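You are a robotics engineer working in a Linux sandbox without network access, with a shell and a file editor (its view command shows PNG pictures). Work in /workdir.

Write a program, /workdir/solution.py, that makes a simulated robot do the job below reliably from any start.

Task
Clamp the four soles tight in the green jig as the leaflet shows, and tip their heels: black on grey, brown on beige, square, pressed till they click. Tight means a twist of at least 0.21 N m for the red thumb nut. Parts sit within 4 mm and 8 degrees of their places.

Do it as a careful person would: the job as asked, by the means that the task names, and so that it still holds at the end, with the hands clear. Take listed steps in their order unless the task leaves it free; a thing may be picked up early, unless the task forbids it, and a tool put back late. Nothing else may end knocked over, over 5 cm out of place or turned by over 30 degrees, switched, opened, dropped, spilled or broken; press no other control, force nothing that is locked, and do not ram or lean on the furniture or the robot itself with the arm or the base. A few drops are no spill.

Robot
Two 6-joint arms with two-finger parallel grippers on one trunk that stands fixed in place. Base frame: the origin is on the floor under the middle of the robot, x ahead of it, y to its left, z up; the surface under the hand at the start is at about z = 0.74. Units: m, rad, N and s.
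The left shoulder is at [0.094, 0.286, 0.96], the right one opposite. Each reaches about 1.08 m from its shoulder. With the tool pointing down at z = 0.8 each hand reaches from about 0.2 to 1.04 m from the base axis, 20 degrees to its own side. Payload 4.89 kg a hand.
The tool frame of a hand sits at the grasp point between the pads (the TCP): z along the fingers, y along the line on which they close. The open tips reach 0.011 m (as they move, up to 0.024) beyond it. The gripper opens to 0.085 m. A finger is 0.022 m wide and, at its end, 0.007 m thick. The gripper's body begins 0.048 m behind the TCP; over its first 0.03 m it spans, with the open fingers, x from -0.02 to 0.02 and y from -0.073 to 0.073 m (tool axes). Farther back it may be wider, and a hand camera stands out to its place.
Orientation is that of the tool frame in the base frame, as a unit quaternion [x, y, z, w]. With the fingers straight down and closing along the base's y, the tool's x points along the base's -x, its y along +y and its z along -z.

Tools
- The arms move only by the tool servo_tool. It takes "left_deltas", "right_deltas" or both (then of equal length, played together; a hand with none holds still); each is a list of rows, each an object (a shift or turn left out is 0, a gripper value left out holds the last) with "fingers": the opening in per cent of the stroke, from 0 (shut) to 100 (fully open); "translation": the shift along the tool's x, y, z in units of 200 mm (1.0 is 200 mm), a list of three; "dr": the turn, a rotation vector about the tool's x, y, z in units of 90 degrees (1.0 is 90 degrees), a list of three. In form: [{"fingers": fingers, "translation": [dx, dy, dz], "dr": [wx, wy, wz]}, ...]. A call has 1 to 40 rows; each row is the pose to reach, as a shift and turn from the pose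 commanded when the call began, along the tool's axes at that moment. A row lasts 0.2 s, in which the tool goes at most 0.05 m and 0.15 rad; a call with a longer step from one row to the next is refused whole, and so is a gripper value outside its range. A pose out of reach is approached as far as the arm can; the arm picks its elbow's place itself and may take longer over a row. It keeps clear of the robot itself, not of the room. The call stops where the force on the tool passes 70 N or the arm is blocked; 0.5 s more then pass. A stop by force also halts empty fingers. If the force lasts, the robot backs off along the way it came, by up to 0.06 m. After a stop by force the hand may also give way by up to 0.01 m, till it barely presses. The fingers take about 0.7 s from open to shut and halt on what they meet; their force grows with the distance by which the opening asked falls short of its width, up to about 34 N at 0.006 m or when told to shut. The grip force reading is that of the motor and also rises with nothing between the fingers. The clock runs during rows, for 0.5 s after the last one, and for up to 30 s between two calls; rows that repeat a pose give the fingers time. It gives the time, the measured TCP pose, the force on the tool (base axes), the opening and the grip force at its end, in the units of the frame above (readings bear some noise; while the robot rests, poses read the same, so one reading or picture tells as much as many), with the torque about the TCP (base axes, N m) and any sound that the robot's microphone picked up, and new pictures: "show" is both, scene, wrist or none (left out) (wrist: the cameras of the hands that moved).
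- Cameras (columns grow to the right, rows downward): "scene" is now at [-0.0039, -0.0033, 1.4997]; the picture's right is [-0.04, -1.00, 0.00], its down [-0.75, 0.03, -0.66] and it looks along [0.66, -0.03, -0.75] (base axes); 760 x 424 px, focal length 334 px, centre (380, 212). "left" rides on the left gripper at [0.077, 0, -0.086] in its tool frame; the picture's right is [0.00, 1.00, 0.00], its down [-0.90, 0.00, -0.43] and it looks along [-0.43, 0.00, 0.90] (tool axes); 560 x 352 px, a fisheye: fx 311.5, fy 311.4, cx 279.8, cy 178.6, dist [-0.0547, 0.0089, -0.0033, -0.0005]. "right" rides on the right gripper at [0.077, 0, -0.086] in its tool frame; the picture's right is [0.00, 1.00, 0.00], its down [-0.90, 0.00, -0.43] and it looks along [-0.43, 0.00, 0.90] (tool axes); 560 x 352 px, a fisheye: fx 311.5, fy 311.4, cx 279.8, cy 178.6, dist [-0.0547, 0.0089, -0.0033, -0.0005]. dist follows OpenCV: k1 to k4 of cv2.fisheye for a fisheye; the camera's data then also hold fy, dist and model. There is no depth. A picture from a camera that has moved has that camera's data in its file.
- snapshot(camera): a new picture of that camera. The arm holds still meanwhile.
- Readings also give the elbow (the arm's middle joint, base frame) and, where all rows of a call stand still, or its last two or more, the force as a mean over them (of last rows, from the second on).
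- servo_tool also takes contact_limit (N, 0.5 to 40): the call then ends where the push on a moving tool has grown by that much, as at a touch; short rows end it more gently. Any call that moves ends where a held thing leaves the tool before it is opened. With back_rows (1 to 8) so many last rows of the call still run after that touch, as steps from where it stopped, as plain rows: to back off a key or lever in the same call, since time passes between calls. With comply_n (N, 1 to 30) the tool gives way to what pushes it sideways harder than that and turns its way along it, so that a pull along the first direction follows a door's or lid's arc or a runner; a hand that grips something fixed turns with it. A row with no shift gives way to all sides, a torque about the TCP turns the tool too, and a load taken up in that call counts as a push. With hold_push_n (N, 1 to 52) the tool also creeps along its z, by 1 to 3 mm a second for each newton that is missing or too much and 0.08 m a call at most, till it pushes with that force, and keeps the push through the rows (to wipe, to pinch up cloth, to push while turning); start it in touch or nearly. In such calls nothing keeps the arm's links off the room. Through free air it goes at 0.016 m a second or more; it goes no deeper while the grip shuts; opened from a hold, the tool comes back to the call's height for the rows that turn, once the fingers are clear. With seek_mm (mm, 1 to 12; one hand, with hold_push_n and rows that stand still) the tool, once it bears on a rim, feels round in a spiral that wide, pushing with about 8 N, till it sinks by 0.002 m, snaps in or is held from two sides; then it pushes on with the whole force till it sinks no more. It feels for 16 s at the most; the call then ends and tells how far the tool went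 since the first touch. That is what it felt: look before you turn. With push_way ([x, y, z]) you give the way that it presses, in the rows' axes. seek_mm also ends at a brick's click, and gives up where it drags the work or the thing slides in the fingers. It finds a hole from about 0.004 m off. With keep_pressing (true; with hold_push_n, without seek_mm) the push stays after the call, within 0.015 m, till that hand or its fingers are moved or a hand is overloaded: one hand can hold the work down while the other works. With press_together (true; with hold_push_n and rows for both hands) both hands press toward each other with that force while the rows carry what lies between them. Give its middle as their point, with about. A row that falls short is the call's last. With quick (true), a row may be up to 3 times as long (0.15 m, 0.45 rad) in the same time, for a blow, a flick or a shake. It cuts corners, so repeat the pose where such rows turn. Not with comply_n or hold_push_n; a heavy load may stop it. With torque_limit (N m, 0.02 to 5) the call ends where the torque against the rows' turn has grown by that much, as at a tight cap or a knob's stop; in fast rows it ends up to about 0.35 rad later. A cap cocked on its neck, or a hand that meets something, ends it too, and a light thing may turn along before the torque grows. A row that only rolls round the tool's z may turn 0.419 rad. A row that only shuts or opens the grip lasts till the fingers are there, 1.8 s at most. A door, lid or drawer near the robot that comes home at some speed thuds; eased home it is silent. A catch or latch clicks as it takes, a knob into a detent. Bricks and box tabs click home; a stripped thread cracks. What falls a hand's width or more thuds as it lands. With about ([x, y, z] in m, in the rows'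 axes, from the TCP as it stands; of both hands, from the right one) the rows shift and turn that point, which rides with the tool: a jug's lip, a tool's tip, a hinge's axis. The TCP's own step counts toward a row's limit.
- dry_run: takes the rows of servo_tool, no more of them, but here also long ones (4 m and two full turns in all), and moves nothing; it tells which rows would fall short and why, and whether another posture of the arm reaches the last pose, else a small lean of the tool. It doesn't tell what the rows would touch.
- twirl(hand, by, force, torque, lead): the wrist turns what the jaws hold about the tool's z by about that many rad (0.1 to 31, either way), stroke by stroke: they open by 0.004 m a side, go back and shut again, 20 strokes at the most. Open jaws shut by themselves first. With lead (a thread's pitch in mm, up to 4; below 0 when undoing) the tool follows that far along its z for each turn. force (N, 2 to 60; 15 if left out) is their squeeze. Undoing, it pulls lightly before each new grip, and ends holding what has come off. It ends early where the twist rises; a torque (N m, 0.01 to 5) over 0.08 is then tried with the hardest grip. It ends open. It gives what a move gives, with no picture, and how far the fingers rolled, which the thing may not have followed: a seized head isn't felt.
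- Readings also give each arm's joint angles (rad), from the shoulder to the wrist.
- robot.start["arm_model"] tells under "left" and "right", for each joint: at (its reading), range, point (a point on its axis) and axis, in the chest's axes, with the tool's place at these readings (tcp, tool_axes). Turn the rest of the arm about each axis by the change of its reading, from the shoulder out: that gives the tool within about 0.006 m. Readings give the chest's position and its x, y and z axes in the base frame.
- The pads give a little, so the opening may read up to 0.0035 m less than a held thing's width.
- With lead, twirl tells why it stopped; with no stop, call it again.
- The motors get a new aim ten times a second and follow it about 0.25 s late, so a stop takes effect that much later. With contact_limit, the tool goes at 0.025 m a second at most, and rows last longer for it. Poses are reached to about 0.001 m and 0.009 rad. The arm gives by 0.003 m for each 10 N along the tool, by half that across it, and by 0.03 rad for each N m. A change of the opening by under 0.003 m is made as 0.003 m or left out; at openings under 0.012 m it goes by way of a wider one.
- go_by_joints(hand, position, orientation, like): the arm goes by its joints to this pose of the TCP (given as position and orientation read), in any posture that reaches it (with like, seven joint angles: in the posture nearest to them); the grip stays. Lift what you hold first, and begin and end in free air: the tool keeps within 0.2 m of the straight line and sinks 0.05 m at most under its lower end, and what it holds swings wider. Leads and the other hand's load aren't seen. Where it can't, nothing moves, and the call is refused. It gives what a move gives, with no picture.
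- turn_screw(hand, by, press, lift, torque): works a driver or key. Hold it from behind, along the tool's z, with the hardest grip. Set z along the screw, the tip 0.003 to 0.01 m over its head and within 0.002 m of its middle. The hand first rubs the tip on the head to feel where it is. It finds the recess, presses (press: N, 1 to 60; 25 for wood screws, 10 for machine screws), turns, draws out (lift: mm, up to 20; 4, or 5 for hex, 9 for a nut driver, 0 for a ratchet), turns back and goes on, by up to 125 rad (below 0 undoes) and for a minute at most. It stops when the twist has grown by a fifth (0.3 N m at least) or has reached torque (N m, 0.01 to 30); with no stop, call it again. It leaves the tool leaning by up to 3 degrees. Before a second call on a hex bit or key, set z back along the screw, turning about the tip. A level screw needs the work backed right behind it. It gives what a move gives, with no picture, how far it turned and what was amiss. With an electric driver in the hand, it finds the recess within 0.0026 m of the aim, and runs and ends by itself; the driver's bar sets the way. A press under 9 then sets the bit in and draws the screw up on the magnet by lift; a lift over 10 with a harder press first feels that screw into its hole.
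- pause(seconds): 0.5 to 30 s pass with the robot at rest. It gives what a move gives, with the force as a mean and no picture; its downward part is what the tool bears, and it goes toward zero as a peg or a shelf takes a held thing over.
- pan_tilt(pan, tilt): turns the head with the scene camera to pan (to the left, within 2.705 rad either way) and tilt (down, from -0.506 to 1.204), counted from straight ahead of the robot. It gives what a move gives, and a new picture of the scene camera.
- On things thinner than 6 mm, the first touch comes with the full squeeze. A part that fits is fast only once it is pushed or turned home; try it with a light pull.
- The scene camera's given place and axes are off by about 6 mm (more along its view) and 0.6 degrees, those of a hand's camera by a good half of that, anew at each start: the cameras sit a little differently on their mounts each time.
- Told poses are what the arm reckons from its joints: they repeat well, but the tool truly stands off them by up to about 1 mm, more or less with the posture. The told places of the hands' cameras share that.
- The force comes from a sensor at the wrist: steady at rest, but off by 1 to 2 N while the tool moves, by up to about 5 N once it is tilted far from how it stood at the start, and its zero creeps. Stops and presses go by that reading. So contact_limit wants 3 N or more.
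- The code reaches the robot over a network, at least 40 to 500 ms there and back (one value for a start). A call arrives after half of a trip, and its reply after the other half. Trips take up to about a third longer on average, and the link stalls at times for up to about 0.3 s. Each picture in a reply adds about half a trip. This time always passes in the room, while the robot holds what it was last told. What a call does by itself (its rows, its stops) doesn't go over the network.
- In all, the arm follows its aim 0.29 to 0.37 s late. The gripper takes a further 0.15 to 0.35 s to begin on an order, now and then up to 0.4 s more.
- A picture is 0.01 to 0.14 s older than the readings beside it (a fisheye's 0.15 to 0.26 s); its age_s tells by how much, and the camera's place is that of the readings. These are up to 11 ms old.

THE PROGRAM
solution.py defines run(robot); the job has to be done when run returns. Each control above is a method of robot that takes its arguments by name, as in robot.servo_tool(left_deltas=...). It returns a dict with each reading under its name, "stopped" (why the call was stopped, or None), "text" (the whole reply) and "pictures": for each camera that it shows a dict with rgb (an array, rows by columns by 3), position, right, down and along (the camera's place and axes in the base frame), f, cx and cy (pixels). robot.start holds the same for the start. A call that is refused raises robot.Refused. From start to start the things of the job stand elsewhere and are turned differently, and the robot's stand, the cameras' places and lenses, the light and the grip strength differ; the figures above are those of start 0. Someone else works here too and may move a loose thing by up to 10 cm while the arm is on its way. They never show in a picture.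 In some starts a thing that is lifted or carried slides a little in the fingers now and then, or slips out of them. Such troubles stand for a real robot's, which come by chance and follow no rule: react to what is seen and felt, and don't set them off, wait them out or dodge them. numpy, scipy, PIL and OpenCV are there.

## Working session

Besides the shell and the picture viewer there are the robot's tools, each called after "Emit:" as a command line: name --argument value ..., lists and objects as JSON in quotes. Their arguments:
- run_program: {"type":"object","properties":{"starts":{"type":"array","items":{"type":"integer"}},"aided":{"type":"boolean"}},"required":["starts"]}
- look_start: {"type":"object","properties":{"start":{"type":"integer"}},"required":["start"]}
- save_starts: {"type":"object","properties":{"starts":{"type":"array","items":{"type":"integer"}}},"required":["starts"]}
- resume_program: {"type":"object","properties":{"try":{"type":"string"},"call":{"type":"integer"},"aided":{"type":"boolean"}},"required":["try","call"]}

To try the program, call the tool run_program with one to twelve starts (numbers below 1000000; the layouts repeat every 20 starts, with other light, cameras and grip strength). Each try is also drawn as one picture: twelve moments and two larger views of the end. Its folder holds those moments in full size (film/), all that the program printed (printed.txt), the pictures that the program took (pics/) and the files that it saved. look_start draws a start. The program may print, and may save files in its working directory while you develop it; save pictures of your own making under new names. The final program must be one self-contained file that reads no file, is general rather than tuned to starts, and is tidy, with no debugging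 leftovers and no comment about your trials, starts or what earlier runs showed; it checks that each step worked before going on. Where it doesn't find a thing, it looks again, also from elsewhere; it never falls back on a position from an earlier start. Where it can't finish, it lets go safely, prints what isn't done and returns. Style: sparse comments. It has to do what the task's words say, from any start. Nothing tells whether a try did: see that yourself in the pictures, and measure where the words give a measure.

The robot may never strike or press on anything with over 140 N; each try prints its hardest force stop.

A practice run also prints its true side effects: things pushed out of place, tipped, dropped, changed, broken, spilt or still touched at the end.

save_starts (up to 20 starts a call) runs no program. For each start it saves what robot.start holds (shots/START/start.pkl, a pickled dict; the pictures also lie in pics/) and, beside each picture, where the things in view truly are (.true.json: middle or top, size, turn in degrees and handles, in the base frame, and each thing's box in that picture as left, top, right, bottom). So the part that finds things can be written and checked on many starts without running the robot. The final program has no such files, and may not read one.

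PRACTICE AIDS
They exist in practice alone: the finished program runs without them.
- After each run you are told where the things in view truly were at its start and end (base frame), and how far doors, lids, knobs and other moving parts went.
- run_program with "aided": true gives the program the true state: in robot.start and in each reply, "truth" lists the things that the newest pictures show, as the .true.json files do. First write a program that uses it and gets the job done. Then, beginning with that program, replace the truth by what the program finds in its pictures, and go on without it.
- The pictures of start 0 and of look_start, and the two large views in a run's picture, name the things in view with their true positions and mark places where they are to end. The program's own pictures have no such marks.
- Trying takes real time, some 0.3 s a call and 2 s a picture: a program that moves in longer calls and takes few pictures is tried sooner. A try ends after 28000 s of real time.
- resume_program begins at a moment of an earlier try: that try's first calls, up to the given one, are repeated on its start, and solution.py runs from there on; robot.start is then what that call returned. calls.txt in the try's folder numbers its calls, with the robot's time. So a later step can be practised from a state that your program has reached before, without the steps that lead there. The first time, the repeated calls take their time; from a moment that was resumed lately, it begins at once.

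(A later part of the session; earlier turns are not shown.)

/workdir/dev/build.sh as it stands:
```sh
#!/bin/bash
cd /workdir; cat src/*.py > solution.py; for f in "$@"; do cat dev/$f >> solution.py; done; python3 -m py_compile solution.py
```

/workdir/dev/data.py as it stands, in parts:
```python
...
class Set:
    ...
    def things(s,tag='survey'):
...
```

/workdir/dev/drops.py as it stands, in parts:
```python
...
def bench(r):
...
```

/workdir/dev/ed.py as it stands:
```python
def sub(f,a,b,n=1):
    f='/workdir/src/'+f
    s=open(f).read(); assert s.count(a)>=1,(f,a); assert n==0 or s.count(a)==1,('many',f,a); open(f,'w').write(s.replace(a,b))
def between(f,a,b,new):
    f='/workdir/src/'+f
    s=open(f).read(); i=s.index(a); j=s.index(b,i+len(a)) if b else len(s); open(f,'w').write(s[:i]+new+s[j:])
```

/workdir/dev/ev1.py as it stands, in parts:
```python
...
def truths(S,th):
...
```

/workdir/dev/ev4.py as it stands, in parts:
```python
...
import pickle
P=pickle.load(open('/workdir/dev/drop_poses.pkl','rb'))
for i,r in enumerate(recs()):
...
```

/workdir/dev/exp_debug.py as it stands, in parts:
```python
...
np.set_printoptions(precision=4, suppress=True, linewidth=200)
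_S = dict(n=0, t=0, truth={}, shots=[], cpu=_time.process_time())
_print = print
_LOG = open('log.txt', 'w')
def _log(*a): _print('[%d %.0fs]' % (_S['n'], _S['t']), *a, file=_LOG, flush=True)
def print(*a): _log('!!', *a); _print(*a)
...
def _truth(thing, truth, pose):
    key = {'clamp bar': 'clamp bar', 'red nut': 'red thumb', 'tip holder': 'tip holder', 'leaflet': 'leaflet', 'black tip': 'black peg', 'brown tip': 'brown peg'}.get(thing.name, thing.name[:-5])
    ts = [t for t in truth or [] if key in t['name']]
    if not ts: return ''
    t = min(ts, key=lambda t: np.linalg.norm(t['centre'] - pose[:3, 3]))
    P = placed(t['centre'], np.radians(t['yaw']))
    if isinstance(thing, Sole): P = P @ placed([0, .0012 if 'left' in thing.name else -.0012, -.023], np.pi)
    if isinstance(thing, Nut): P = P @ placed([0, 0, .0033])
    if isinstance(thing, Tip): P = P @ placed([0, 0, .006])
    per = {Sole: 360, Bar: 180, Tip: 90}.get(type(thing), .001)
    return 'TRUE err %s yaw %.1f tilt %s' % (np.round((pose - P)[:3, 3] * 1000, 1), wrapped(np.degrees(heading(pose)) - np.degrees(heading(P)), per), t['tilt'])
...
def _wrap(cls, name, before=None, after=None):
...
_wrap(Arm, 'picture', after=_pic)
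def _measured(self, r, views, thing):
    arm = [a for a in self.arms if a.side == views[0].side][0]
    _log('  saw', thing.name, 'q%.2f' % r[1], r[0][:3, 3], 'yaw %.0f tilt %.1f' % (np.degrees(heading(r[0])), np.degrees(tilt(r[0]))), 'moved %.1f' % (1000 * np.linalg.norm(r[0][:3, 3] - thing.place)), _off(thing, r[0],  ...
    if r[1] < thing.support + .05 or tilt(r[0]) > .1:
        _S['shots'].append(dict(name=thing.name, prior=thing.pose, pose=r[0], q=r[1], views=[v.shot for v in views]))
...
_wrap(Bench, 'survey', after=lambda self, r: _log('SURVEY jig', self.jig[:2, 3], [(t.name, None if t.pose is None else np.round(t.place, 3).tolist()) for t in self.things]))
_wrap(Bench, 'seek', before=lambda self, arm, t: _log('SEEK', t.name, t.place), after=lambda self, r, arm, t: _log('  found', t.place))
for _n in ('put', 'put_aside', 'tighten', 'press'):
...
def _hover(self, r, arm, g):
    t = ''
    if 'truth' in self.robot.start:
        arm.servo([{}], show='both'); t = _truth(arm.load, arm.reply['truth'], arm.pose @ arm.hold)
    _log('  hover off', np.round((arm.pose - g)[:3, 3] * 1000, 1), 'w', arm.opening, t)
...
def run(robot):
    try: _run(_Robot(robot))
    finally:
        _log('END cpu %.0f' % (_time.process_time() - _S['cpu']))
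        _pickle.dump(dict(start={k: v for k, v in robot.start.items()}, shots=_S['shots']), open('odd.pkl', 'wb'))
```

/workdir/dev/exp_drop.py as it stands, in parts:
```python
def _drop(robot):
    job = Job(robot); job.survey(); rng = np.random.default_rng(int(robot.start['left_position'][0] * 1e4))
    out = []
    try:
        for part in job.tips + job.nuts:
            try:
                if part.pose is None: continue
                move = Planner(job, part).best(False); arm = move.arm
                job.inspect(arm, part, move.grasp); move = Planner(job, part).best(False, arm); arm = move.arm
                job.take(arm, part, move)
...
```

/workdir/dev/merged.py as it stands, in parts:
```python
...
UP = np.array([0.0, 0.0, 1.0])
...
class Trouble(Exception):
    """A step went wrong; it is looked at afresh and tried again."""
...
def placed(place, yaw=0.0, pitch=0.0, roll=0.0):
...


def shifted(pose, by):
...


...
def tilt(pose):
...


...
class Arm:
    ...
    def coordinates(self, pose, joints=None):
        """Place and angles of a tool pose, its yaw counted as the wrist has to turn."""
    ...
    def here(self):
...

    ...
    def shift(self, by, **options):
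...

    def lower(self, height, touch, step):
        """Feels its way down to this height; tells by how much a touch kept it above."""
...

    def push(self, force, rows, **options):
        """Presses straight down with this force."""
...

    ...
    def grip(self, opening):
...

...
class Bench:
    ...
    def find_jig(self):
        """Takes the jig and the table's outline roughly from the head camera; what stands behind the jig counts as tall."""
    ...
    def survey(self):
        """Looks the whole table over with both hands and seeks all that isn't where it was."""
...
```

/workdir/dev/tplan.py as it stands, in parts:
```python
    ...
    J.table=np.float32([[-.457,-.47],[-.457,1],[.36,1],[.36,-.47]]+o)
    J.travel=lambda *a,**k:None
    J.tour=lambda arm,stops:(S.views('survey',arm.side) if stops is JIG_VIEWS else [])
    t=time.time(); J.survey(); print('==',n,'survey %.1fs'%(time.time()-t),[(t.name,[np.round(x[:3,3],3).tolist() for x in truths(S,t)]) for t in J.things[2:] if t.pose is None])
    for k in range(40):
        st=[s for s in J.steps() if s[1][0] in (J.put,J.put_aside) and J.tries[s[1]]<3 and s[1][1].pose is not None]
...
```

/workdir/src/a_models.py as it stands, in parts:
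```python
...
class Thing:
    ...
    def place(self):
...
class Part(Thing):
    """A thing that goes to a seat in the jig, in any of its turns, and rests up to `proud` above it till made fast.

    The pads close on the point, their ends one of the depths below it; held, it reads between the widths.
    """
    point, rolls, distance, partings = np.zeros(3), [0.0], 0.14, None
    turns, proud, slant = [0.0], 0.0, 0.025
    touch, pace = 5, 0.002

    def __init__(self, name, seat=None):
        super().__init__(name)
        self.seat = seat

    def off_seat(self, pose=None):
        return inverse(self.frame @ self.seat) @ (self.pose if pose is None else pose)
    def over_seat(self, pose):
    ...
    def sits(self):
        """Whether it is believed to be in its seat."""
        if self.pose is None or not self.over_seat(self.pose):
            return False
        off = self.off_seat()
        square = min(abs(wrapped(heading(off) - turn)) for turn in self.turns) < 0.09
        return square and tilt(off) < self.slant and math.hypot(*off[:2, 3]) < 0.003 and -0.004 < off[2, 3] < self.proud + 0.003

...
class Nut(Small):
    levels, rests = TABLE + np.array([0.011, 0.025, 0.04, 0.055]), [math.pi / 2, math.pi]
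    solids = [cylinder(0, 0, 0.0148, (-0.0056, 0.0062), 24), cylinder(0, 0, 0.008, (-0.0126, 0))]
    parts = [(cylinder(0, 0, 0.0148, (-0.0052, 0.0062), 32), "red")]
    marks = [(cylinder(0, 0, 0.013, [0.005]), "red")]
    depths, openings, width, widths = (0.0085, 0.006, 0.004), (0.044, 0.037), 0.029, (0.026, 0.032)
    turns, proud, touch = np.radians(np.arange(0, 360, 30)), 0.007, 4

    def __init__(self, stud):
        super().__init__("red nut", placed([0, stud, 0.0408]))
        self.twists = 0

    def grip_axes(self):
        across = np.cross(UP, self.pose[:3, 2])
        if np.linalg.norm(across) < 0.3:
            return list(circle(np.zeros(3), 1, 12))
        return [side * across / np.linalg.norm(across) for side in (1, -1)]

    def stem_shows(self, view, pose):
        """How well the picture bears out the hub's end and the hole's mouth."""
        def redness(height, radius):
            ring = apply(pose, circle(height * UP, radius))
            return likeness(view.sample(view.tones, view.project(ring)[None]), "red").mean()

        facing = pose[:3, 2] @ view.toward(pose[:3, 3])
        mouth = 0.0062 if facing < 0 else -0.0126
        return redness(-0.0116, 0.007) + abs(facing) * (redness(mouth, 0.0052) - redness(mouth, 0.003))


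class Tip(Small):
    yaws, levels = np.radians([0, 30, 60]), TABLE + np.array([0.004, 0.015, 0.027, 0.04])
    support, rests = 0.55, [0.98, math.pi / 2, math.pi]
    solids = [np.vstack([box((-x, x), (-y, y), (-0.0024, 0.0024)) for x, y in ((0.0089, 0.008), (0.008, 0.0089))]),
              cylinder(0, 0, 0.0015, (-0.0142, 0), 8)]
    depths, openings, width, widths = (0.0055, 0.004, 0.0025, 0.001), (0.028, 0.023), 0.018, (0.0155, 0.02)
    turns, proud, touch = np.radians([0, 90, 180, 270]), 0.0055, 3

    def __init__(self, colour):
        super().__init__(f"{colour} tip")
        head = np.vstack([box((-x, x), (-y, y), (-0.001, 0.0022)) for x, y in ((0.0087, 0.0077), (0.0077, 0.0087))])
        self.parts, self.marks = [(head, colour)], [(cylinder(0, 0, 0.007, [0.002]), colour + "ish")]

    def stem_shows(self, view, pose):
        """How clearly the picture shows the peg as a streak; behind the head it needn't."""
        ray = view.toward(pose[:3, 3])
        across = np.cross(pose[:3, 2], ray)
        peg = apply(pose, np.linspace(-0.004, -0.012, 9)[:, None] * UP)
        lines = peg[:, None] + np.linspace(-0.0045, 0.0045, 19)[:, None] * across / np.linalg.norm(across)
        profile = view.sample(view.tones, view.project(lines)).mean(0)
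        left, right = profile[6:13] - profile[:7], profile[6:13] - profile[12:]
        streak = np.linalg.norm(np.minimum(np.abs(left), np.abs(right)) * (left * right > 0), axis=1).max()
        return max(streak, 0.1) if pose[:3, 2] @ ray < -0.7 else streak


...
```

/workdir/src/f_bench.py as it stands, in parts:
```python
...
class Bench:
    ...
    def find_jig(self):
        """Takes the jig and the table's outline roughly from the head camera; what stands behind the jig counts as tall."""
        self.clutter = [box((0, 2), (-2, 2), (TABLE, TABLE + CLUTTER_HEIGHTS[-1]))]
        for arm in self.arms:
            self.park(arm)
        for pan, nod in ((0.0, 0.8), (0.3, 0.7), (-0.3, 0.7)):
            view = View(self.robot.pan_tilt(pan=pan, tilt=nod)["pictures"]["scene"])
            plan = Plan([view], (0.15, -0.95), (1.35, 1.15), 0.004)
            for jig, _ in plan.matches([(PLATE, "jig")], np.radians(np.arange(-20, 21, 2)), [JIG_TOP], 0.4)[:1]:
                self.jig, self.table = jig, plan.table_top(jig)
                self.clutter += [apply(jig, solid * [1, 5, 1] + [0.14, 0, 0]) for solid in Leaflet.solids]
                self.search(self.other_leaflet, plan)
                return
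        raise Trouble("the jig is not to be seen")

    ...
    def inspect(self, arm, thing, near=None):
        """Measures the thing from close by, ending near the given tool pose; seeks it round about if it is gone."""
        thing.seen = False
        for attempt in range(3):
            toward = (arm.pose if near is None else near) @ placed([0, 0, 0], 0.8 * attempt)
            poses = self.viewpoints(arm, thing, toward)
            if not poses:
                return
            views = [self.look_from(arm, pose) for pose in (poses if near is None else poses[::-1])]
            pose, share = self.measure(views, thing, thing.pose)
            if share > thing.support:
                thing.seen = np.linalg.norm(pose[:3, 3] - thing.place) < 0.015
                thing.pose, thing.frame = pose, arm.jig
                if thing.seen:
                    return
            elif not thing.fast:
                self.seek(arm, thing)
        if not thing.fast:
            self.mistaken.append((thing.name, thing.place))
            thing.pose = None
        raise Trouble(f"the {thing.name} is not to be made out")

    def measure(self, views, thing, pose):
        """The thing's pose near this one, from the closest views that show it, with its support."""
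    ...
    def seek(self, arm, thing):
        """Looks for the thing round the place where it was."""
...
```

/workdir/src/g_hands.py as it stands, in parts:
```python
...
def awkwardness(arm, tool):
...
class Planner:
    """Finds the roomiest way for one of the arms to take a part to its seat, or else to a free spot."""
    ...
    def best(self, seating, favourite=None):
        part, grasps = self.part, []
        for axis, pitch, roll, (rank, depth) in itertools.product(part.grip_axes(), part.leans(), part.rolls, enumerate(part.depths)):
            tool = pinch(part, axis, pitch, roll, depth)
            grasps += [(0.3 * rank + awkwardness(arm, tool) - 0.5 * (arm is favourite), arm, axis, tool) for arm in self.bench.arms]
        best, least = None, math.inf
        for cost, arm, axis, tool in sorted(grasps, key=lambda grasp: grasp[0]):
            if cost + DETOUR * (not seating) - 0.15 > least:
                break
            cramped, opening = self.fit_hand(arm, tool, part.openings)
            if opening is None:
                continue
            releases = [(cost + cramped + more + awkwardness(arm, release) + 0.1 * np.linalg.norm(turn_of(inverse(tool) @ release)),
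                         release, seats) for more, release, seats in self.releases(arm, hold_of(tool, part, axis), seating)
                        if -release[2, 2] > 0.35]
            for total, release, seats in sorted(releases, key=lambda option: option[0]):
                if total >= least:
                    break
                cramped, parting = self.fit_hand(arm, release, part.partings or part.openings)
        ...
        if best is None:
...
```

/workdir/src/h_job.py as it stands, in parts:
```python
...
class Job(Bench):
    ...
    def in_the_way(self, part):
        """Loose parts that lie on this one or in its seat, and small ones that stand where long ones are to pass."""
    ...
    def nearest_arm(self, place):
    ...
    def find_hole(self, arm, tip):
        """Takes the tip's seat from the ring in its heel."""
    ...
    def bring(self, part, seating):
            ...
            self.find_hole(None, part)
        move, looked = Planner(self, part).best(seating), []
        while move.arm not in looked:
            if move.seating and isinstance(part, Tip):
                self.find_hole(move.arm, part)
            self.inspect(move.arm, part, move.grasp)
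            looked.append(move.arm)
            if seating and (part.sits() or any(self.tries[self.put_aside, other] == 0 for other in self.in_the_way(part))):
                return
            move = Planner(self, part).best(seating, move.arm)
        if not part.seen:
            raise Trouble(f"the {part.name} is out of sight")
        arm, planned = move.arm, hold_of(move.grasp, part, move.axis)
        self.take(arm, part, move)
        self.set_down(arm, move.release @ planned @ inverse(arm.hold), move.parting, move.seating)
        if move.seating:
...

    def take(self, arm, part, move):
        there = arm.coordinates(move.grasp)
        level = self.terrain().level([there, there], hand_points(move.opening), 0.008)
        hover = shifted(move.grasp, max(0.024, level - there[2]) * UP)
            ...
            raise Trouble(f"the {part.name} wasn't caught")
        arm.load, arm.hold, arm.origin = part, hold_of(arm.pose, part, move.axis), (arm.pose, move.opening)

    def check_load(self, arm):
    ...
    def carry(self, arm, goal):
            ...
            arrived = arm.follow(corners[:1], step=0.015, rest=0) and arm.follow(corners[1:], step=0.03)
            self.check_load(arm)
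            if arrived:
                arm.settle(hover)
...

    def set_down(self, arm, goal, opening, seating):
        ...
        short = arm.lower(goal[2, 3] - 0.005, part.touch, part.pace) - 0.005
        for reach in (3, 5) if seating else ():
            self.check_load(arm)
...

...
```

```bash
cd /workdir && python3 - <<'E'
import sys; sys.path.insert(0,'/workdir/dev')
from ed import *
sub('a_models.py','turns, proud, slant = [0.0], 0.0, 0.025','turns, proud, slant, askew = [0.0], 0.0, 0.025, 0.09')
sub('a_models.py','''        self.seat = seat

    def off_seat''','''        self.seat, self.failed_grasps = seat, []

    def off_seat''')
sub('a_models.py','for turn in self.turns) < 0.09','for turn in self.turns) < self.askew')
sub('a_models.py','< self.proud + 0.003','< self.proud + 0.004')
sub('a_models.py','turns, proud, touch = np.radians(np.arange(0, 360, 30)), 0.007, 4','turns, proud, askew, touch = np.radians(np.arange(0, 360, 30)), 0.007, math.pi, 4')
sub('a_models.py','turns, proud, touch = np.radians([0, 90, 180, 270]), 0.0055, 3','turns, proud, askew, touch = np.radians([0, 90, 180, 270]), 0.0055, 0.11, 3')
sub('g_hands.py','''            grasps += [(0.3 * rank + awkwardness(arm, tool) - 0.5 * (arm is favourite), arm, axis, tool) for arm in self.bench.arms]
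''','''            cost = 0.3 * rank + 0.4 * sum(np.abs(tool - failed).max() < 0.1 and np.abs(tool - failed)[:, 3].max() < 0.004 for failed in part.failed_grasps)
            grasps += [(cost + awkwardness(arm, tool) - 0.5 * (arm is favourite), arm, axis, tool) for arm in self.bench.arms]
''')
between('h_job.py','        move, looked = Planner','        if not part.seen:','''        try:
            move, looked = Planner(self, part).best(seating), []
        except Trouble:
            self.inspect(self.nearest_arm(part.place), part)
            move, looked = Planner(self, part).best(seating), []
        while move.arm not in looked:
            if move.seating and isinstance(part, Tip):
                self.find_hole(move.arm, part)
            self.inspect(move.arm, part, move.grasp)
            looked.append(move.arm)
            if seating and (part.sits() or any(self.tries[self.put_aside, other] == 0 for other in self.in_the_way(part))):
                return
            move = Planner(self, part).best(seating, move.arm)
''')
sub('h_job.py','''        there = arm.coordinates(move.grasp)
        level''','''        part.failed_grasps.append(move.grasp)
        there = arm.coordinates(move.grasp)
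        level''')
sub('h_job.py','''        arm.load, arm.hold, arm.origin = part''','''        part.failed_grasps.clear()
        arm.load, arm.hold, arm.origin = part''')
between('h_job.py','        for reach in (3, 5) if seating','        self.check_load(arm)\n        if seating and short','''        if seating and isinstance(part, Tip) and short > 0.002:
            short = arm.lower(goal[2, 3] - 0.005, 2 * part.touch, part.pace) - 0.005
        for reach in (3, 5) if seating else ():
            self.check_load(arm)
            if short < 0.0035:
                break
            arm.push(10, 5, seek_mm=reach)
            short = arm.lower(goal[2, 3] - 0.005, part.touch, part.pace) - 0.005
''')
between('f_bench.py','''            pose, share = self.measure(views, thing, thing.pose)
            if share > thing.support''','''        raise Trouble(f"the {thing.name} is not to be made out")''','''            pose, share = self.measure(views, thing, thing.pose)
            if share > thing.support:
                thing.seen = np.linalg.norm(pose[:3, 3] - thing.place) < 0.015
                thing.pose, thing.frame = pose, arm.jig
                if thing.seen:
                    return
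            elif not thing.fast:
                if attempt:
                    self.mistaken.append((thing.name, thing.place))
                self.seek(arm, thing)
''')
sub('f_bench.py','for attempt in range(3):','for attempt in range(4):')
sub('a_models.py','support, rests = 0.55,','support, rests = 0.52,')
E
python3 - <<'E'
s=open('/workdir/dev/exp_debug.py').read()
s=s.replace('''def _measured(self, r, views, thing):
''','''def _measured(self, r, views, thing, prior):
    import sys
    if sys._getframe(2).f_code.co_name != 'inspect': return
''')
s=s.replace("if r[1] < thing.support + .05 or tilt(r[0]) > .1:","if r[1] < thing.support + .03:")
s=s.replace("_wrap(Bench, 'seek',","""def _searched(self, r, thing, plan):
    import sys
    if sys._getframe(2).f_code.co_name == 'seek':
        _S['seeks'].append(dict(name=thing.name, index=self.things.index(thing), at=plan.low + .3, far=[v.shot for v in plan.views], jig=self.jig, ajig=self.jig, table=self.table, clutter=self.clutter, things=[t.pose for t in self.things]))
_wrap(Bench, 'search', after=_searched)
_wrap(Arm, 'grip', after=lambda self, r, o: _log('    shut on', self.opening, self.pose[:3, 3]) if o == 0 and self.opening < .0155 and __import__('sys')._getframe(2).f_code.co_name == 'take' else None)
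_wrap(Bench, 'seek',""")
s=s.replace("shots=[],","shots=[], seeks=[],").replace("shots=_S['shots'])","shots=_S['shots'], seeks=_S['seeks'])")
s=s.replace("_log('  found', t.place))","_log('  found', t.place, 'tilt %.0f' % np.degrees(tilt(t.pose))))")
s=s.replace("""    if isinstance(thing, Nut): P = P @ placed([0, 0, .0033])
    if isinstance(thing, Tip): P = P @ placed([0, 0, .006])
""","""    if isinstance(thing, Small): P = shifted(P, pose[:3, 2] * (.006 if isinstance(thing, Tip) else .0033))
""")
s=s.replace("""    if 'truth' in self.robot.start:
        arm.servo""","""    if 'truth' in self.robot.start and _HOVER:
        arm.servo""").replace("_print = print","_HOVER = False\n_print = print")
open('/workdir/dev/exp_debug.py','w').write(s)
E
cat > dev/exp_slip.py <<'E'

_SLIPS = dict(left=None)
_carry = Job.carry
def _slippy(self, arm, goal):
    part = arm.load
    if _SLIPS['left'] is None:
        _SLIPS['rng'] = np.random.default_rng(int(abs(self.robot.start['left_position'][0]) * 1e4 + self.robot.start['pictures']['left']['f'] * 100))
        _SLIPS['left'] = [p for p in self.parts if _SLIPS['rng'].random() < _CHANCE[type(p).__name__]]
    if part not in _SLIPS['left'] or not part.over_seat(goal @ arm.hold): return _carry(self, arm, goal)
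    _SLIPS['left'].remove(part)
    follow = arm.follow
    def cut(corners, **k):
        if k.get('step') != .03: return follow(corners, **k)
        del arm.follow
        path = [arm.here()] + list(corners)
        run = np.r_[0, np.cumsum([np.linalg.norm((b - a)[:3]) + 1e-9 for a, b in zip(path, path[1:])])]
        at = _SLIPS['rng'].uniform(0, run[-1])
        get = lambda s: np.array([np.interp(s, run, col) for col in np.array(path).T])
        follow([c for c, r in zip(path[1:], run[1:]) if r < at] + [get(at)], step=.03, rest=0)
        _log('INJECT', part.name, (arm.pose @ arm.hold)[:3, 3])
        follow([get(min(at + .02, run[-1]))], step=.007, opening=min(.085, part.width + (.045 if isinstance(part, Sole) else .012)))
        arm.shift(.015 * UP); arm.grip(0)
        return False
    arm.follow = cut
    return _carry(self, arm, goal)
Job.carry = _slippy
E
echo "_CHANCE = dict(Sole=0, Bar=0, Nut=.5, Tip=.6)" > dev/exp_ch.py
sed -i 's/J.travel=lambda/J.survey0=J.survey; J.travel=lambda/' dev/tplan.py
python3 - <<'E'
s=open('/workdir/dev/tplan.py').read()
s=s.replace("    for k in range(40):","""    for t in J.things[2:]:
        T=truths(S,t)
        if t.pose is not None and T:
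            d=min(np.linalg.norm(x[:3,3]-t.place) for x in T)
            if d>.004 or tilt(t.pose)>.2: print('   off',t.name,t.place.round(3),'%.1f mm'%(d*1000),'tilt %.0f'%np.degrees(tilt(t.pose)))
    for k in range(40):""")
open('/workdir/dev/tplan.py','w').write(s)
E
(python3 dev/tplan.py 0 2 4 6 8 10 12 14 16 18 > v/p0.txt 2>&1 &) ; sleep 3; timeout 570 python3 dev/tplan.py 9 1 3 5 7 11 13 15 17 19 > v/p1.txt 2>&1; cat v/p0.txt v/p1.txt | cut -c1-170
```

```text
== 0 survey 36.9s []
   off black tip [0.67 0.66 0.76] 904.6 mm tilt 23
   off brown tip [ 0.57 -0.05  0.77] 1.7 mm tilt 28
   move the brown tip aside           r [ 0.57 -0.04  0.79] [ 0.26  0.   -0.35] -> [ 0.36 -0.    0.77] [ 0.   -0.04  0.  ] False cramp 0.00 0.00 2 0.5s
   put the clamp bar in its place     l [0.79 0.12 0.77] [ 1.57  0.   -0.  ] -> [ 0.66 -0.    0.79] [ 1.57 -0.   -0.  ] True cramp 0.65 0.00 2 1.4s
   FAIL set a black tip on the right grey sole the black tip can't be got at
   FAIL set a black tip on the right grey sole the black tip can't be got at
   FAIL set a black tip on the right grey sole the black tip can't be got at
== 2 survey 24.3s []
   move the black tip aside           r [ 0.73 -0.28  0.79] [ 0.46 -0.    0.  ] -> [ 0.36 -0.    0.78] [0. 0. 0.] False cramp 0.45 0.00 2 1.5s
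   move the brown tip aside           r [ 0.64 -0.12  0.79] [-0.36  0.    0.  ] -> [ 0.36 -0.1   0.77] [0. 0. 0.] False cramp 0.00 0.00 2 0.2s
   move the brown tip aside           r [ 0.67 -0.27  0.79] [1.46 0.   0.  ] -> [0.36 0.1  0.78] [0. 0. 0.] False cramp 0.40 0.00 2 1.4s
   put the red nut in its place       l [0.96 0.16 0.77] [-0.52  0.15  0.  ] -> [ 0.66 -0.24  0.82] [-0.09  0.15  0.  ] True cramp 0.00 0.00 2 2.5s
== 4 survey 33.3s []
   off left beige sole [0.62 0.42 0.75] 19.1 mm tilt 6
   off black tip [0.69 0.71 0.75] 689.8 mm tilt 85
   off brown tip [0.74 0.42 0.75] 467.8 mm tilt 50
   move the black tip aside           l [0.87 0.04 0.78] [0.52 0.   0.  ] -> [ 0.46 -0.    0.78] [0. 0. 0.] False cramp 0.00 0.00 2 1.1s
   move the brown tip aside           r [ 0.89 -0.03  0.78] [-0.46  0.3  -0.  ] -> [ 0.46 -0.1   0.78] [0.  0.3 0. ] False cramp 0.70 0.00 2 1.8s
   FAIL move the brown tip aside the brown tip can't be got at
   FAIL move the brown tip aside the brown tip can't be got at
   FAIL move the brown tip aside the brown tip can't be got at
   put the left grey sole in its plac l [0.69 0.31 0.77] [-0.1   0.15  0.  ] -> [0.75 0.19 0.78] [ 0.    0.15 -0.  ] True cramp 0.45 0.20 2 1.1s
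   put the left beige sole in its pla l [0.65 0.41 0.78] [-0.35  0.   -0.  ] -> [0.75 0.   0.78] [ 0.  -0.1 -0. ] True cramp 9.15 0.20 2 0.7s
   set a black tip on the right grey  l [0.68 0.71 0.77] [-3.11 -0.95 -0.01] -> [0.8  0.1  0.82] [ 0.    0.54 -0.  ] True cramp 0.10 0.70 2 3.4s
   set a brown tip on the right beige l [0.74 0.41 0.77] [-1.67 -0.62 -0.36] -> [ 0.81 -0.09  0.83] [0.   0.18 0.  ] True cramp 0.65 0.00 2 4.0s
== 6 survey 22.8s []
   move the black tip aside           r [ 0.71 -0.07  0.79] [1.32 0.   0.  ] -> [ 0.41 -0.    0.77] [0. 0. 0.] False cramp 0.10 0.00 2 0.4s
   move the brown tip aside           l [0.78 0.14 0.79] [-0.42  0.    0.  ] -> [0.41 0.1  0.77] [0. 0. 0.] False cramp 0.10 0.00 2 0.3s
   set a black tip on the left grey s r [ 0.85 -0.2   0.77] [ 0.32  0.15 -0.  ] -> [0.77 0.14 0.83] [-0.    0.15 -0.  ] True cramp 0.00 0.00 2 0.6s
== 8 survey 26.8s []
   off left grey sole [0.66 0.35 0.74] 132.8 mm tilt 3
   off red nut [1.   0.36 0.76] 4.8 mm tilt 0
   move the black tip aside           r [ 0.82 -0.15  0.77] [-0.84  0.    0.  ] -> [ 0.41 -0.    0.77] [0. 0. 0.] False cramp 0.10 0.00 2 0.4s
   put the red nut in its place       l [1.   0.36 0.77] [-1.05  0.3   0.  ] -> [ 0.71 -0.04  0.82] [-0.91  0.3   0.  ] True cramp 0.03 0.00 2 4.0s
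   set a black tip on the left grey s r [ 0.92 -0.31  0.78] [-0.6  0.3  0. ] -> [0.77 0.19 0.83] [0.  0.3 0. ] True cramp 0.00 0.00 2 2.3s
   set a brown tip on the right beige r [ 0.88 -0.35  0.78] [-0.8  0.3  0. ] -> [ 0.77 -0.09  0.83] [ 0.   0.3 -0. ] True cramp 0.20 0.00 2 1.5s
== 10 survey 28.6s []
   move the black tip aside           r [ 0.77 -0.21  0.78] [-0.65  0.   -0.  ] -> [ 0.36 -0.    0.78] [0. 0. 0.] False cramp 0.45 0.00 2 2.3s
   move the brown tip aside           r [ 0.81 -0.18  0.79] [0. 0. 0.] -> [ 0.36 -0.1   0.77] [0. 0. 0.] False cramp 0.00 0.00 2 0.2s
== 12 survey 51.9s []
   off brown tip [ 0.95 -0.1   0.76] 10.3 mm tilt 63
   move the black tip aside           l [0.74 0.16 0.79] [ 0.1 -0.   0. ] -> [ 0.46 -0.    0.77] [0. 0. 0.] False cramp 0.00 0.00 2 0.3s
   move the black tip aside           l [0.81 0.07 0.79] [1.45 0.   0.  ] -> [0.46 0.1  0.78] [0. 0. 0.] False cramp 0.00 0.00 2 2.1s
   put the red nut in its place       l [0.96 0.46 0.77] [0.   0.15 0.  ] -> [0.76 0.05 0.82] [0.26 0.15 0.  ] True cramp 0.00 0.00 2 2.0s
   FAIL set a brown tip on the left beige sole the brown tip can't be got at
   FAIL set a brown tip on the left beige sole the brown tip can't be got at
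   FAIL set a brown tip on the left beige sole the brown tip can't be got at
   set a brown tip on the right beige r [ 0.94 -0.11  0.78] [-2.22 -0.95  0.12] -> [ 0.82 -0.01  0.83] [ 1.57  0.15 -0.  ] True cramp 0.00 0.00 2 4.5s
== 14 survey 39.6s []
   move the black tip aside           r [ 0.71 -0.15  0.79] [-1.45  0.    0.  ] -> [ 0.36 -0.    0.77] [0. 0. 0.] False cramp 0.10 0.00 2 0.6s
   move the black tip aside           r [ 0.59 -0.2   0.79] [0.55 0.   0.  ] -> [ 0.36 -0.1   0.77] [0. 0. 0.] False cramp 0.00 0.00 2 0.3s
   move the brown tip aside           l [ 0.81 -0.07  0.79] [-0.18  0.    0.  ] -> [0.36 0.1  0.77] [0. 0. 0.] False cramp 0.00 0.00 2 0.4s
== 16 survey 37.4s []
   off left beige sole [0.83 0.42 0.74] 124.0 mm tilt 3
   off brown tip [ 0.89 -0.51  0.75] 1.5 mm tilt 27
   move the brown tip aside           r [ 0.85 -0.11  0.79] [-0.88  0.    0.  ] -> [ 0.46 -0.    0.77] [0. 0. 0.] False cramp 0.70 0.00 2 1.1s
   FAIL put the left beige sole in its place the left beige sole can't be got at
   FAIL put the left beige sole in its place the left beige sole can't be got at
   FAIL put the left beige sole in its place the left beige sole can't be got at
   put the clamp bar in its place     r [ 0.9  -0.03  0.77] [-1.55 -0.3   0.  ] -> [ 0.76 -0.05  0.79] [-1.57 -0.3   0.  ] True cramp 0.03 0.00 2 1.8s
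   put the red nut in its place       l [1.   0.27 0.77] [0.  0.3 0. ] -> [0.75 0.05 0.82] [-0.07  0.3  -0.  ] True cramp 0.00 0.00 2 2.7s
   move the red nut aside             l [0.76 0.05 0.82] [0. 0. 0.] -> [0.46 0.1  0.77] [0. 0. 0.] False cramp 0.00 0.00 2 0.3s
   move the red nut aside             l [0.76 0.05 0.82] [0. 0. 0.] -> [0.46 0.1  0.77] [0. 0. 0.] False cramp 0.00 0.00 2 0.3s
   move the red nut aside             l [0.76 0.05 0.82] [0. 0. 0.] -> [0.46 0.1  0.77] [0. 0. 0.] False cramp 0.00 0.00 2 0.3s
   put the red nut in its place       l [0.97 0.21 0.77] [-0.52  0.15  0.  ] -> [ 0.76 -0.14  0.82] [-0.47  0.15  0.  ] True cramp 0.00 0.00 2 1.6s
   move the red nut aside             r [ 0.76 -0.14  0.82] [0. 0. 0.] -> [ 0.46 -0.1   0.77] [0. 0. 0.] False cramp 0.00 0.00 2 0.3s
   move the red nut aside             r [ 0.76 -0.14  0.82] [0. 0. 0.] -> [ 0.46 -0.1   0.77] [0. 0. 0.] False cramp 0.00 0.00 2 0.3s
   move the red nut aside             r [ 0.76 -0.14  0.82] [0. 0. 0.] -> [ 0.46 -0.1   0.77] [0. 0. 0.] False cramp 0.00 0.00 2 0.3s
   set a black tip on the left grey s r [ 0.91 -0.41  0.79] [0.55 0.15 0.  ] -> [0.82 0.09 0.83] [ 0.    0.15 -0.  ] True cramp 0.10 0.00 2 2.1s
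   move the black tip aside           l [0.82 0.09 0.83] [ 0. -0.  0.] -> [0.46 0.2  0.77] [0. 0. 0.] False cramp 0.00 0.00 2 0.4s
   move the black tip aside           l [0.82 0.09 0.83] [ 0. -0.  0.] -> [0.46 0.2  0.77] [0. 0. 0.] False cramp 0.00 0.00 2 0.4s
   move the black tip aside           l [0.82 0.09 0.83] [ 0. -0.  0.] -> [0.46 0.2  0.77] [0. 0. 0.] False cramp 0.00 0.00 2 0.4s
   move the black tip aside           r [ 0.82 -0.    0.83] [ 0. -0.  0.] -> [ 0.46 -0.2   0.77] [0. 0. 0.] False cramp 0.00 0.00 2 0.4s
   move the black tip aside           r [ 0.82 -0.    0.83] [ 0. -0.  0.] -> [ 0.46 -0.2   0.77] [0. 0. 0.] False cramp 0.00 0.00 2 0.4s
   move the black tip aside           r [ 0.82 -0.    0.83] [ 0. -0.  0.] -> [ 0.46 -0.2   0.77] [0. 0. 0.] False cramp 0.00 0.00 2 0.8s
   move the brown tip aside           l [0.88 0.51 0.8 ] [1.06 0.   0.  ] -> [ 0.46 -0.    0.77] [0.   0.05 0.  ] False cramp 0.00 0.00 2 0.3s
   move the brown tip aside           l [0.88 0.51 0.8 ] [1.06 0.   0.  ] -> [ 0.46 -0.    0.77] [0.   0.05 0.  ] False cramp 0.00 0.00== 9 survey 31.1s []
   off right beige sole [ 0.54 -0.48  0.74] 5.2 mm tilt 4
   off black tip [ 0.84 -0.19  0.75] 11.7 mm tilt 33
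   move the black tip aside           r [ 0.74 -0.2   0.79] [ 0.37 -0.    0.  ] -> [ 0.36 -0.    0.77] [0. 0. 0.] False cramp 0.70 0.00 2 0.9s
   move the brown tip aside           r [ 0.68 -0.06  0.79] [-0.53  0.   -0.  ] -> [ 0.36 -0.1   0.77] [0. 0. 0.] False cramp 0.00 0.00 2 0.3s
   put the right beige sole in its pl r [ 0.52 -0.49  0.77] [-2.96  0.15  0.  ] -> [ 0.65 -0.19  0.78] [0.   0.07 0.  ] True cramp 0.00 0.40 2 0.7s
   set a black tip on the right grey  r [ 0.83 -0.19  0.77] [ 2.97 -0.65 -0.04] -> [ 0.72 -0.    0.83] [ 0.   -0.08  0.  ] True cramp 2.91 0.00 2 2.7s
== 1 survey 23.7s []
   off black tip [ 0.61 -0.07  0.77] 1.5 mm tilt 180
   move the black tip aside           l [0.69 0.   0.79] [-0.1  0.  -0. ] -> [ 0.36 -0.    0.77] [0. 0. 0.] False cramp 0.10 0.00 2 0.5s
   move the black tip aside           r [ 0.61 -0.07  0.79] [0.68 0.   0.  ] -> [ 0.36 -0.1   0.77] [0. 0. 0.] False cramp 0.00 0.00 2 7.9s
   move the brown tip aside           l [0.77 0.07 0.78] [0.04 0.   0.  ] -> [0.36 0.1  0.78] [0. 0. 0.] False cramp 0.03 0.00 2 0.9s
   set a black tip on the right grey  r [ 0.36 -0.1   0.77] [0. 0. 0.] -> [ 0.36 -0.05  0.77] [0. 0. 0.] False cramp 0.00 0.00 2 5.2s
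   set a black tip on the right grey  r [ 0.36 -0.05  0.77] [0. 0. 0.] -> [ 0.36 -0.    0.77] [0. 0. 0.] False cramp 0.00 0.00 2 5.1s
   set a black tip on the right grey  r [ 0.36 -0.    0.77] [0. 0. 0.] -> [ 0.36 -0.05  0.77] [0. 0. 0.] False cramp 0.00 0.00 2 5.0s
== 3 survey 28.2s []
   off red nut [0.95 0.24 0.76] 10.4 mm tilt 18
   off black tip [0.67 0.61 0.76] 770.4 mm tilt 11
   put the right grey sole in its pla r [ 0.67 -0.31  0.77] [-0.01 -0.   -0.  ] -> [ 0.65 -0.    0.78] [ 0. -0.  0.] True cramp 0.00 0.70 2 0.5s
   put the left beige sole in its pla l [0.67 0.34 0.77] [-0.13  0.   -0.  ] -> [ 0.65 -0.1   0.78] [ 0. -0.  0.] True cramp 0.00 0.70 2 0.5s
   put the right beige sole in its pl r [ 0.6  -0.45  0.77] [-0.09  0.    0.  ] -> [ 0.65 -0.19  0.78] [ 0.  0. -0.] True cramp 0.00 0.70 2 0.5s
   put the clamp bar in its place     r [ 0.79 -0.04  0.77] [-1.55  0.    0.  ] -> [ 0.66 -0.05  0.79] [-1.57  0.    0.  ] True cramp 0.65 0.03 2 1.7s
   FAIL put the red nut in its place the red nut can't be got at
   FAIL put the red nut in its place the red nut can't be got at
   FAIL put the red nut in its place the red nut can't be got at
   FAIL set a black tip on the right grey sole the black tip can't be got at
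   FAIL set a black tip on the right grey sole the black tip can't be got at
   FAIL set a black tip on the right grey sole the black tip can't be got at
   set a brown tip on the right beige r [ 0.77 -0.4   0.78] [0.11 0.15 0.  ] -> [ 0.72 -0.19  0.83] [0.   0.15 0.  ] True cramp 0.03 0.00 2 0.8s
== 5 survey 22.8s []
   off right beige sole [ 0.6  -0.32  0.74] 5.0 mm tilt 4
   move the black tip aside           r [ 0.6  -0.    0.79] [-0.29  0.   -0.  ] -> [ 0.36 -0.    0.77] [0. 0. 0.] False cramp 0.00 0.00 2 0.2s
   move the brown tip aside           l [0.7  0.01 0.79] [0.9 0.  0. ] -> [0.36 0.1  0.78] [0. 0. 0.] False cramp 0.20 0.00 2 1.0s
   move the brown tip aside           r [0.77 0.01 0.78] [0.56 0.15 0.  ] -> [ 0.36 -0.1   0.78] [0.   0.15 0.  ] False cramp 0.20 0.00 2 1.4s
   put the right beige sole in its pl r [ 0.58 -0.33  0.77] [-2.82  0.15 -0.  ] -> [ 0.65 -0.04  0.78] [-0.    0.08 -0.  ] True cramp 0.00 0.40 2 0.6s
   put the red nut in its place       l [0.95 0.37 0.77] [-0.52  0.3   0.  ] -> [0.66 0.01 0.82] [-0.52  0.3   0.  ] True cramp 0.10 0.00 2 2.6s
   set a black tip on the left grey s r [ 0.83 -0.15  0.78] [-0.22 -0.3  -0.  ] -> [0.72 0.24 0.83] [-1.57 -0.3  -0.  ] True cramp 0.03 0.00 2 1.9s
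== 7 survey 24.4s []
   off black tip [ 0.23 -0.24  0.78] 506.4 mm tilt 0
   move the black tip aside           r [ 0.72 -0.1   0.79] [ 0.62  0.15 -0.  ] -> [ 0.36 -0.    0.77] [0.   0.15 0.  ] False cramp 0.10 0.00 2 0.8s
== 11 survey 34.6s []
   off black tip [ 0.99 -0.24  0.75] 4.0 mm tilt 0
   move the black tip aside           l [0.91 0.1  0.79] [0.14 0.15 0.  ] -> [ 0.46 -0.    0.77] [0.   0.15 0.  ] False cramp 0.00 0.00 2 0.5s
   move the brown tip aside           l [0.85 0.06 0.79] [0.9 0.  0. ] -> [0.46 0.1  0.78] [0. 0. 0.] False cramp 0.20 0.00 2 1.5s
   set a black tip on the left grey s r [ 0.99 -0.24  0.77] [-0.02  0.3   0.  ] -> [ 0.46 -0.1   0.78] [0.  0.3 0. ] False cramp 0.00 0.00 2 2.3s
== 13 survey 65.8s []
   off left beige sole [0.7  0.45 0.75] 16.3 mm tilt 4
   off black tip [0.72 0.71 0.76] 783.3 mm tilt 28
   off brown tip [ 0.93 -0.2   0.77] 2.3 mm tilt 19
   move the black tip aside           r [ 0.84 -0.06  0.79] [-0.76  0.   -0.  ] -> [ 0.41 -0.    0.77] [0. 0. 0.] False cramp 0.00 0.00 2 0.5s
   FAIL put the left beige sole in its place the left beige sole can't be got at
   FAIL put the left beige sole in its place the left beige sole can't be got at
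   FAIL put the left beige sole in its place the left beige sole can't be got at
   move the red nut aside             l [0.71 0.15 0.82] [0. 0. 0.] -> [0.41 0.1  0.77] [0. 0. 0.] False cramp 0.00 0.00 2 0.4s
   move the red nut aside             l [0.71 0.15 0.82] [0. 0. 0.] -> [0.41 0.1  0.77] [0. 0. 0.] False cramp 0.00 0.00 2 0.4s
   move the red nut aside             l [0.71 0.15 0.82] [0. 0. 0.] -> [0.41 0.1  0.77] [0. 0. 0.] False cramp 0.00 0.00 2 0.4s
   move the red nut aside             r [ 0.71 -0.04  0.82] [0. 0. 0.] -> [ 0.41 -0.1   0.77] [0. 0. 0.] False cramp 0.00 0.00 2 0.5s
   move the red nut aside             r [ 0.71 -0.04  0.82] [0. 0. 0.] -> [ 0.41 -0.1   0.77] [0. 0. 0.] False cramp 0.00 0.00 2 0.5s
   move the red nut aside             r [ 0.71 -0.04  0.82] [0. 0. 0.] -> [ 0.41 -0.1   0.77] [0. 0. 0.] False cramp 0.00 0.00 2 0.5s
   move the black tip aside           l [0.77 0.19 0.83] [0. 0. 0.] -> [ 0.41 -0.    0.77] [0. 0. 0.] False cramp 0.00 0.00 2 0.6s
   move the black tip aside           l [0.77 0.19 0.83] [0. 0. 0.] -> [ 0.41 -0.    0.77] [0. 0. 0.] False cramp 0.00 0.00 2 0.6s
   FAIL set a black tip on the right grey sole the black tip can't be got at
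   FAIL set a black tip on the right grey sole the black tip can't be got at
   FAIL set a black tip on the right grey sole the black tip can't be got at
   set a brown tip on the left beige  r [ 0.88 -0.29  0.78] [0.08 0.   0.  ] -> [ 0.41 -0.    0.78] [0. 0. 0.] False cramp 0.00 0.00 2 4.0s
   move the brown tip aside           l [0.6  0.42 0.83] [0.3 0.  0. ] -> [ 0.41 -0.    0.77] [0.   0.07 0.  ] False cramp 0.00 0.00 2 0.5s
   move the brown tip aside           l [0.6  0.42 0.83] [0.3 0.  0. ] -> [ 0.41 -0.    0.77] [0.   0.07 0.  ] False cramp 0.00 0.00 2 0.4s
   set a brown tip on the right beige r [ 0.94 -0.2   0.78] [-2.12 -0.61 -0.39] -> [ 0.77 -0.1   0.83] [-1.57 -0.58  0.  ] True cramp 0.03 0.00 2 5.3s
   move the brown tip aside           r [ 0.77 -0.09  0.82] [-0.  0.  0.] -> [ 0.41 -0.2   0.77] [0. 0. 0.] False cramp 0.00 0.00 2 0.3s
   move the brown tip aside           r [ 0.77 -0.09  0.82] [-0.  0.  0.] -> [ 0.41 -0.2   0.77] [0. 0. 0.] False cramp 0.00 0.00 2 0.4s
   move the brown tip aside           r [ 0.77 -0.09  0.82] [-0.  0.  0.] -> [ 0.41 -0.2   0.77] [0. 0. 0.] False cramp 0.00 0.00 2 0.4s
== 15 survey 34.0s []
   move the black tip aside           r [ 0.73 -0.22  0.79] [-1.48  0.   -0.  ] -> [ 0.36 -0.    0.78] [0. 0. 0.] False cramp 0.00 0.00 2 1.5s
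   move the black tip aside           r [ 0.67 -0.2   0.79] [-0.47  0.    0.  ] -> [ 0.36 -0.1   0.77] [0. 0. 0.] False cramp 0.00 0.00 2 0.3s
== 17 survey 27.4s []
   move the brown tip aside           l [0.6  0.01 0.79] [0.75 0.   0.  ] -> [ 0.36 -0.    0.77] [0. 0. 0.] False cramp 0.00 0.00 2 0.3s
   move the brown tip aside           r [ 0.81 -0.04  0.79] [-0.32 -0.    0.  ] -> [ 0.36 -0.1   0.77] [0. 0. 0.] False cramp 0.00 0.00 2 0.2s
   set a black tip on the left grey s r [ 0.85 -0.29  0.78] [ 0.06  0.15 -0.  ] -> [0.72 0.19 0.83] [ 0.    0.15 -0.  ] True cramp 0.00 0.00 2 1.0s
== 19 survey 26.5s []
   move the black tip aside           r [ 0.73 -0.05  0.79] [0.52 0.   0.  ] -> [ 0.41 -0.    0.77] [0. 0. 0.] False cramp 0.00 0.00 2 0.3s
   move the brown tip aside           r [ 0.78 -0.15  0.79] [1.07 0.   0.  ] -> [ 0.41 -0.1   0.78] [0. 0. 0.] False cramp 0.20 0.00 2 1.1s
```

```bash
cd /workdir && cat > dev/exp_survey.py <<'E'

def _only_survey(robot):
    job = Job(robot); tours = []; scenes = []
    tour = job.tour
    def rec(arm, stops):
        v = tour(arm, stops); tours.append([x.shot for x in v]); return v
    job.tour = rec
    job.search0 = job.search
    job.search = lambda thing, plan: job.search0(thing, plan) if thing is job.other_leaflet else None
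    job.find_jig(); rough = dict(jig=job.jig, table=job.table, other=job.other_leaflet.pose)
    job.survey()
    _pickle.dump(dict(start=dict(robot.start), tours=tours, rough=rough), open('survey.pkl', 'wb'))
_run = _only_survey
E
dev/build.sh exp_debug.py exp_survey.py
```

```text
(no output)
```

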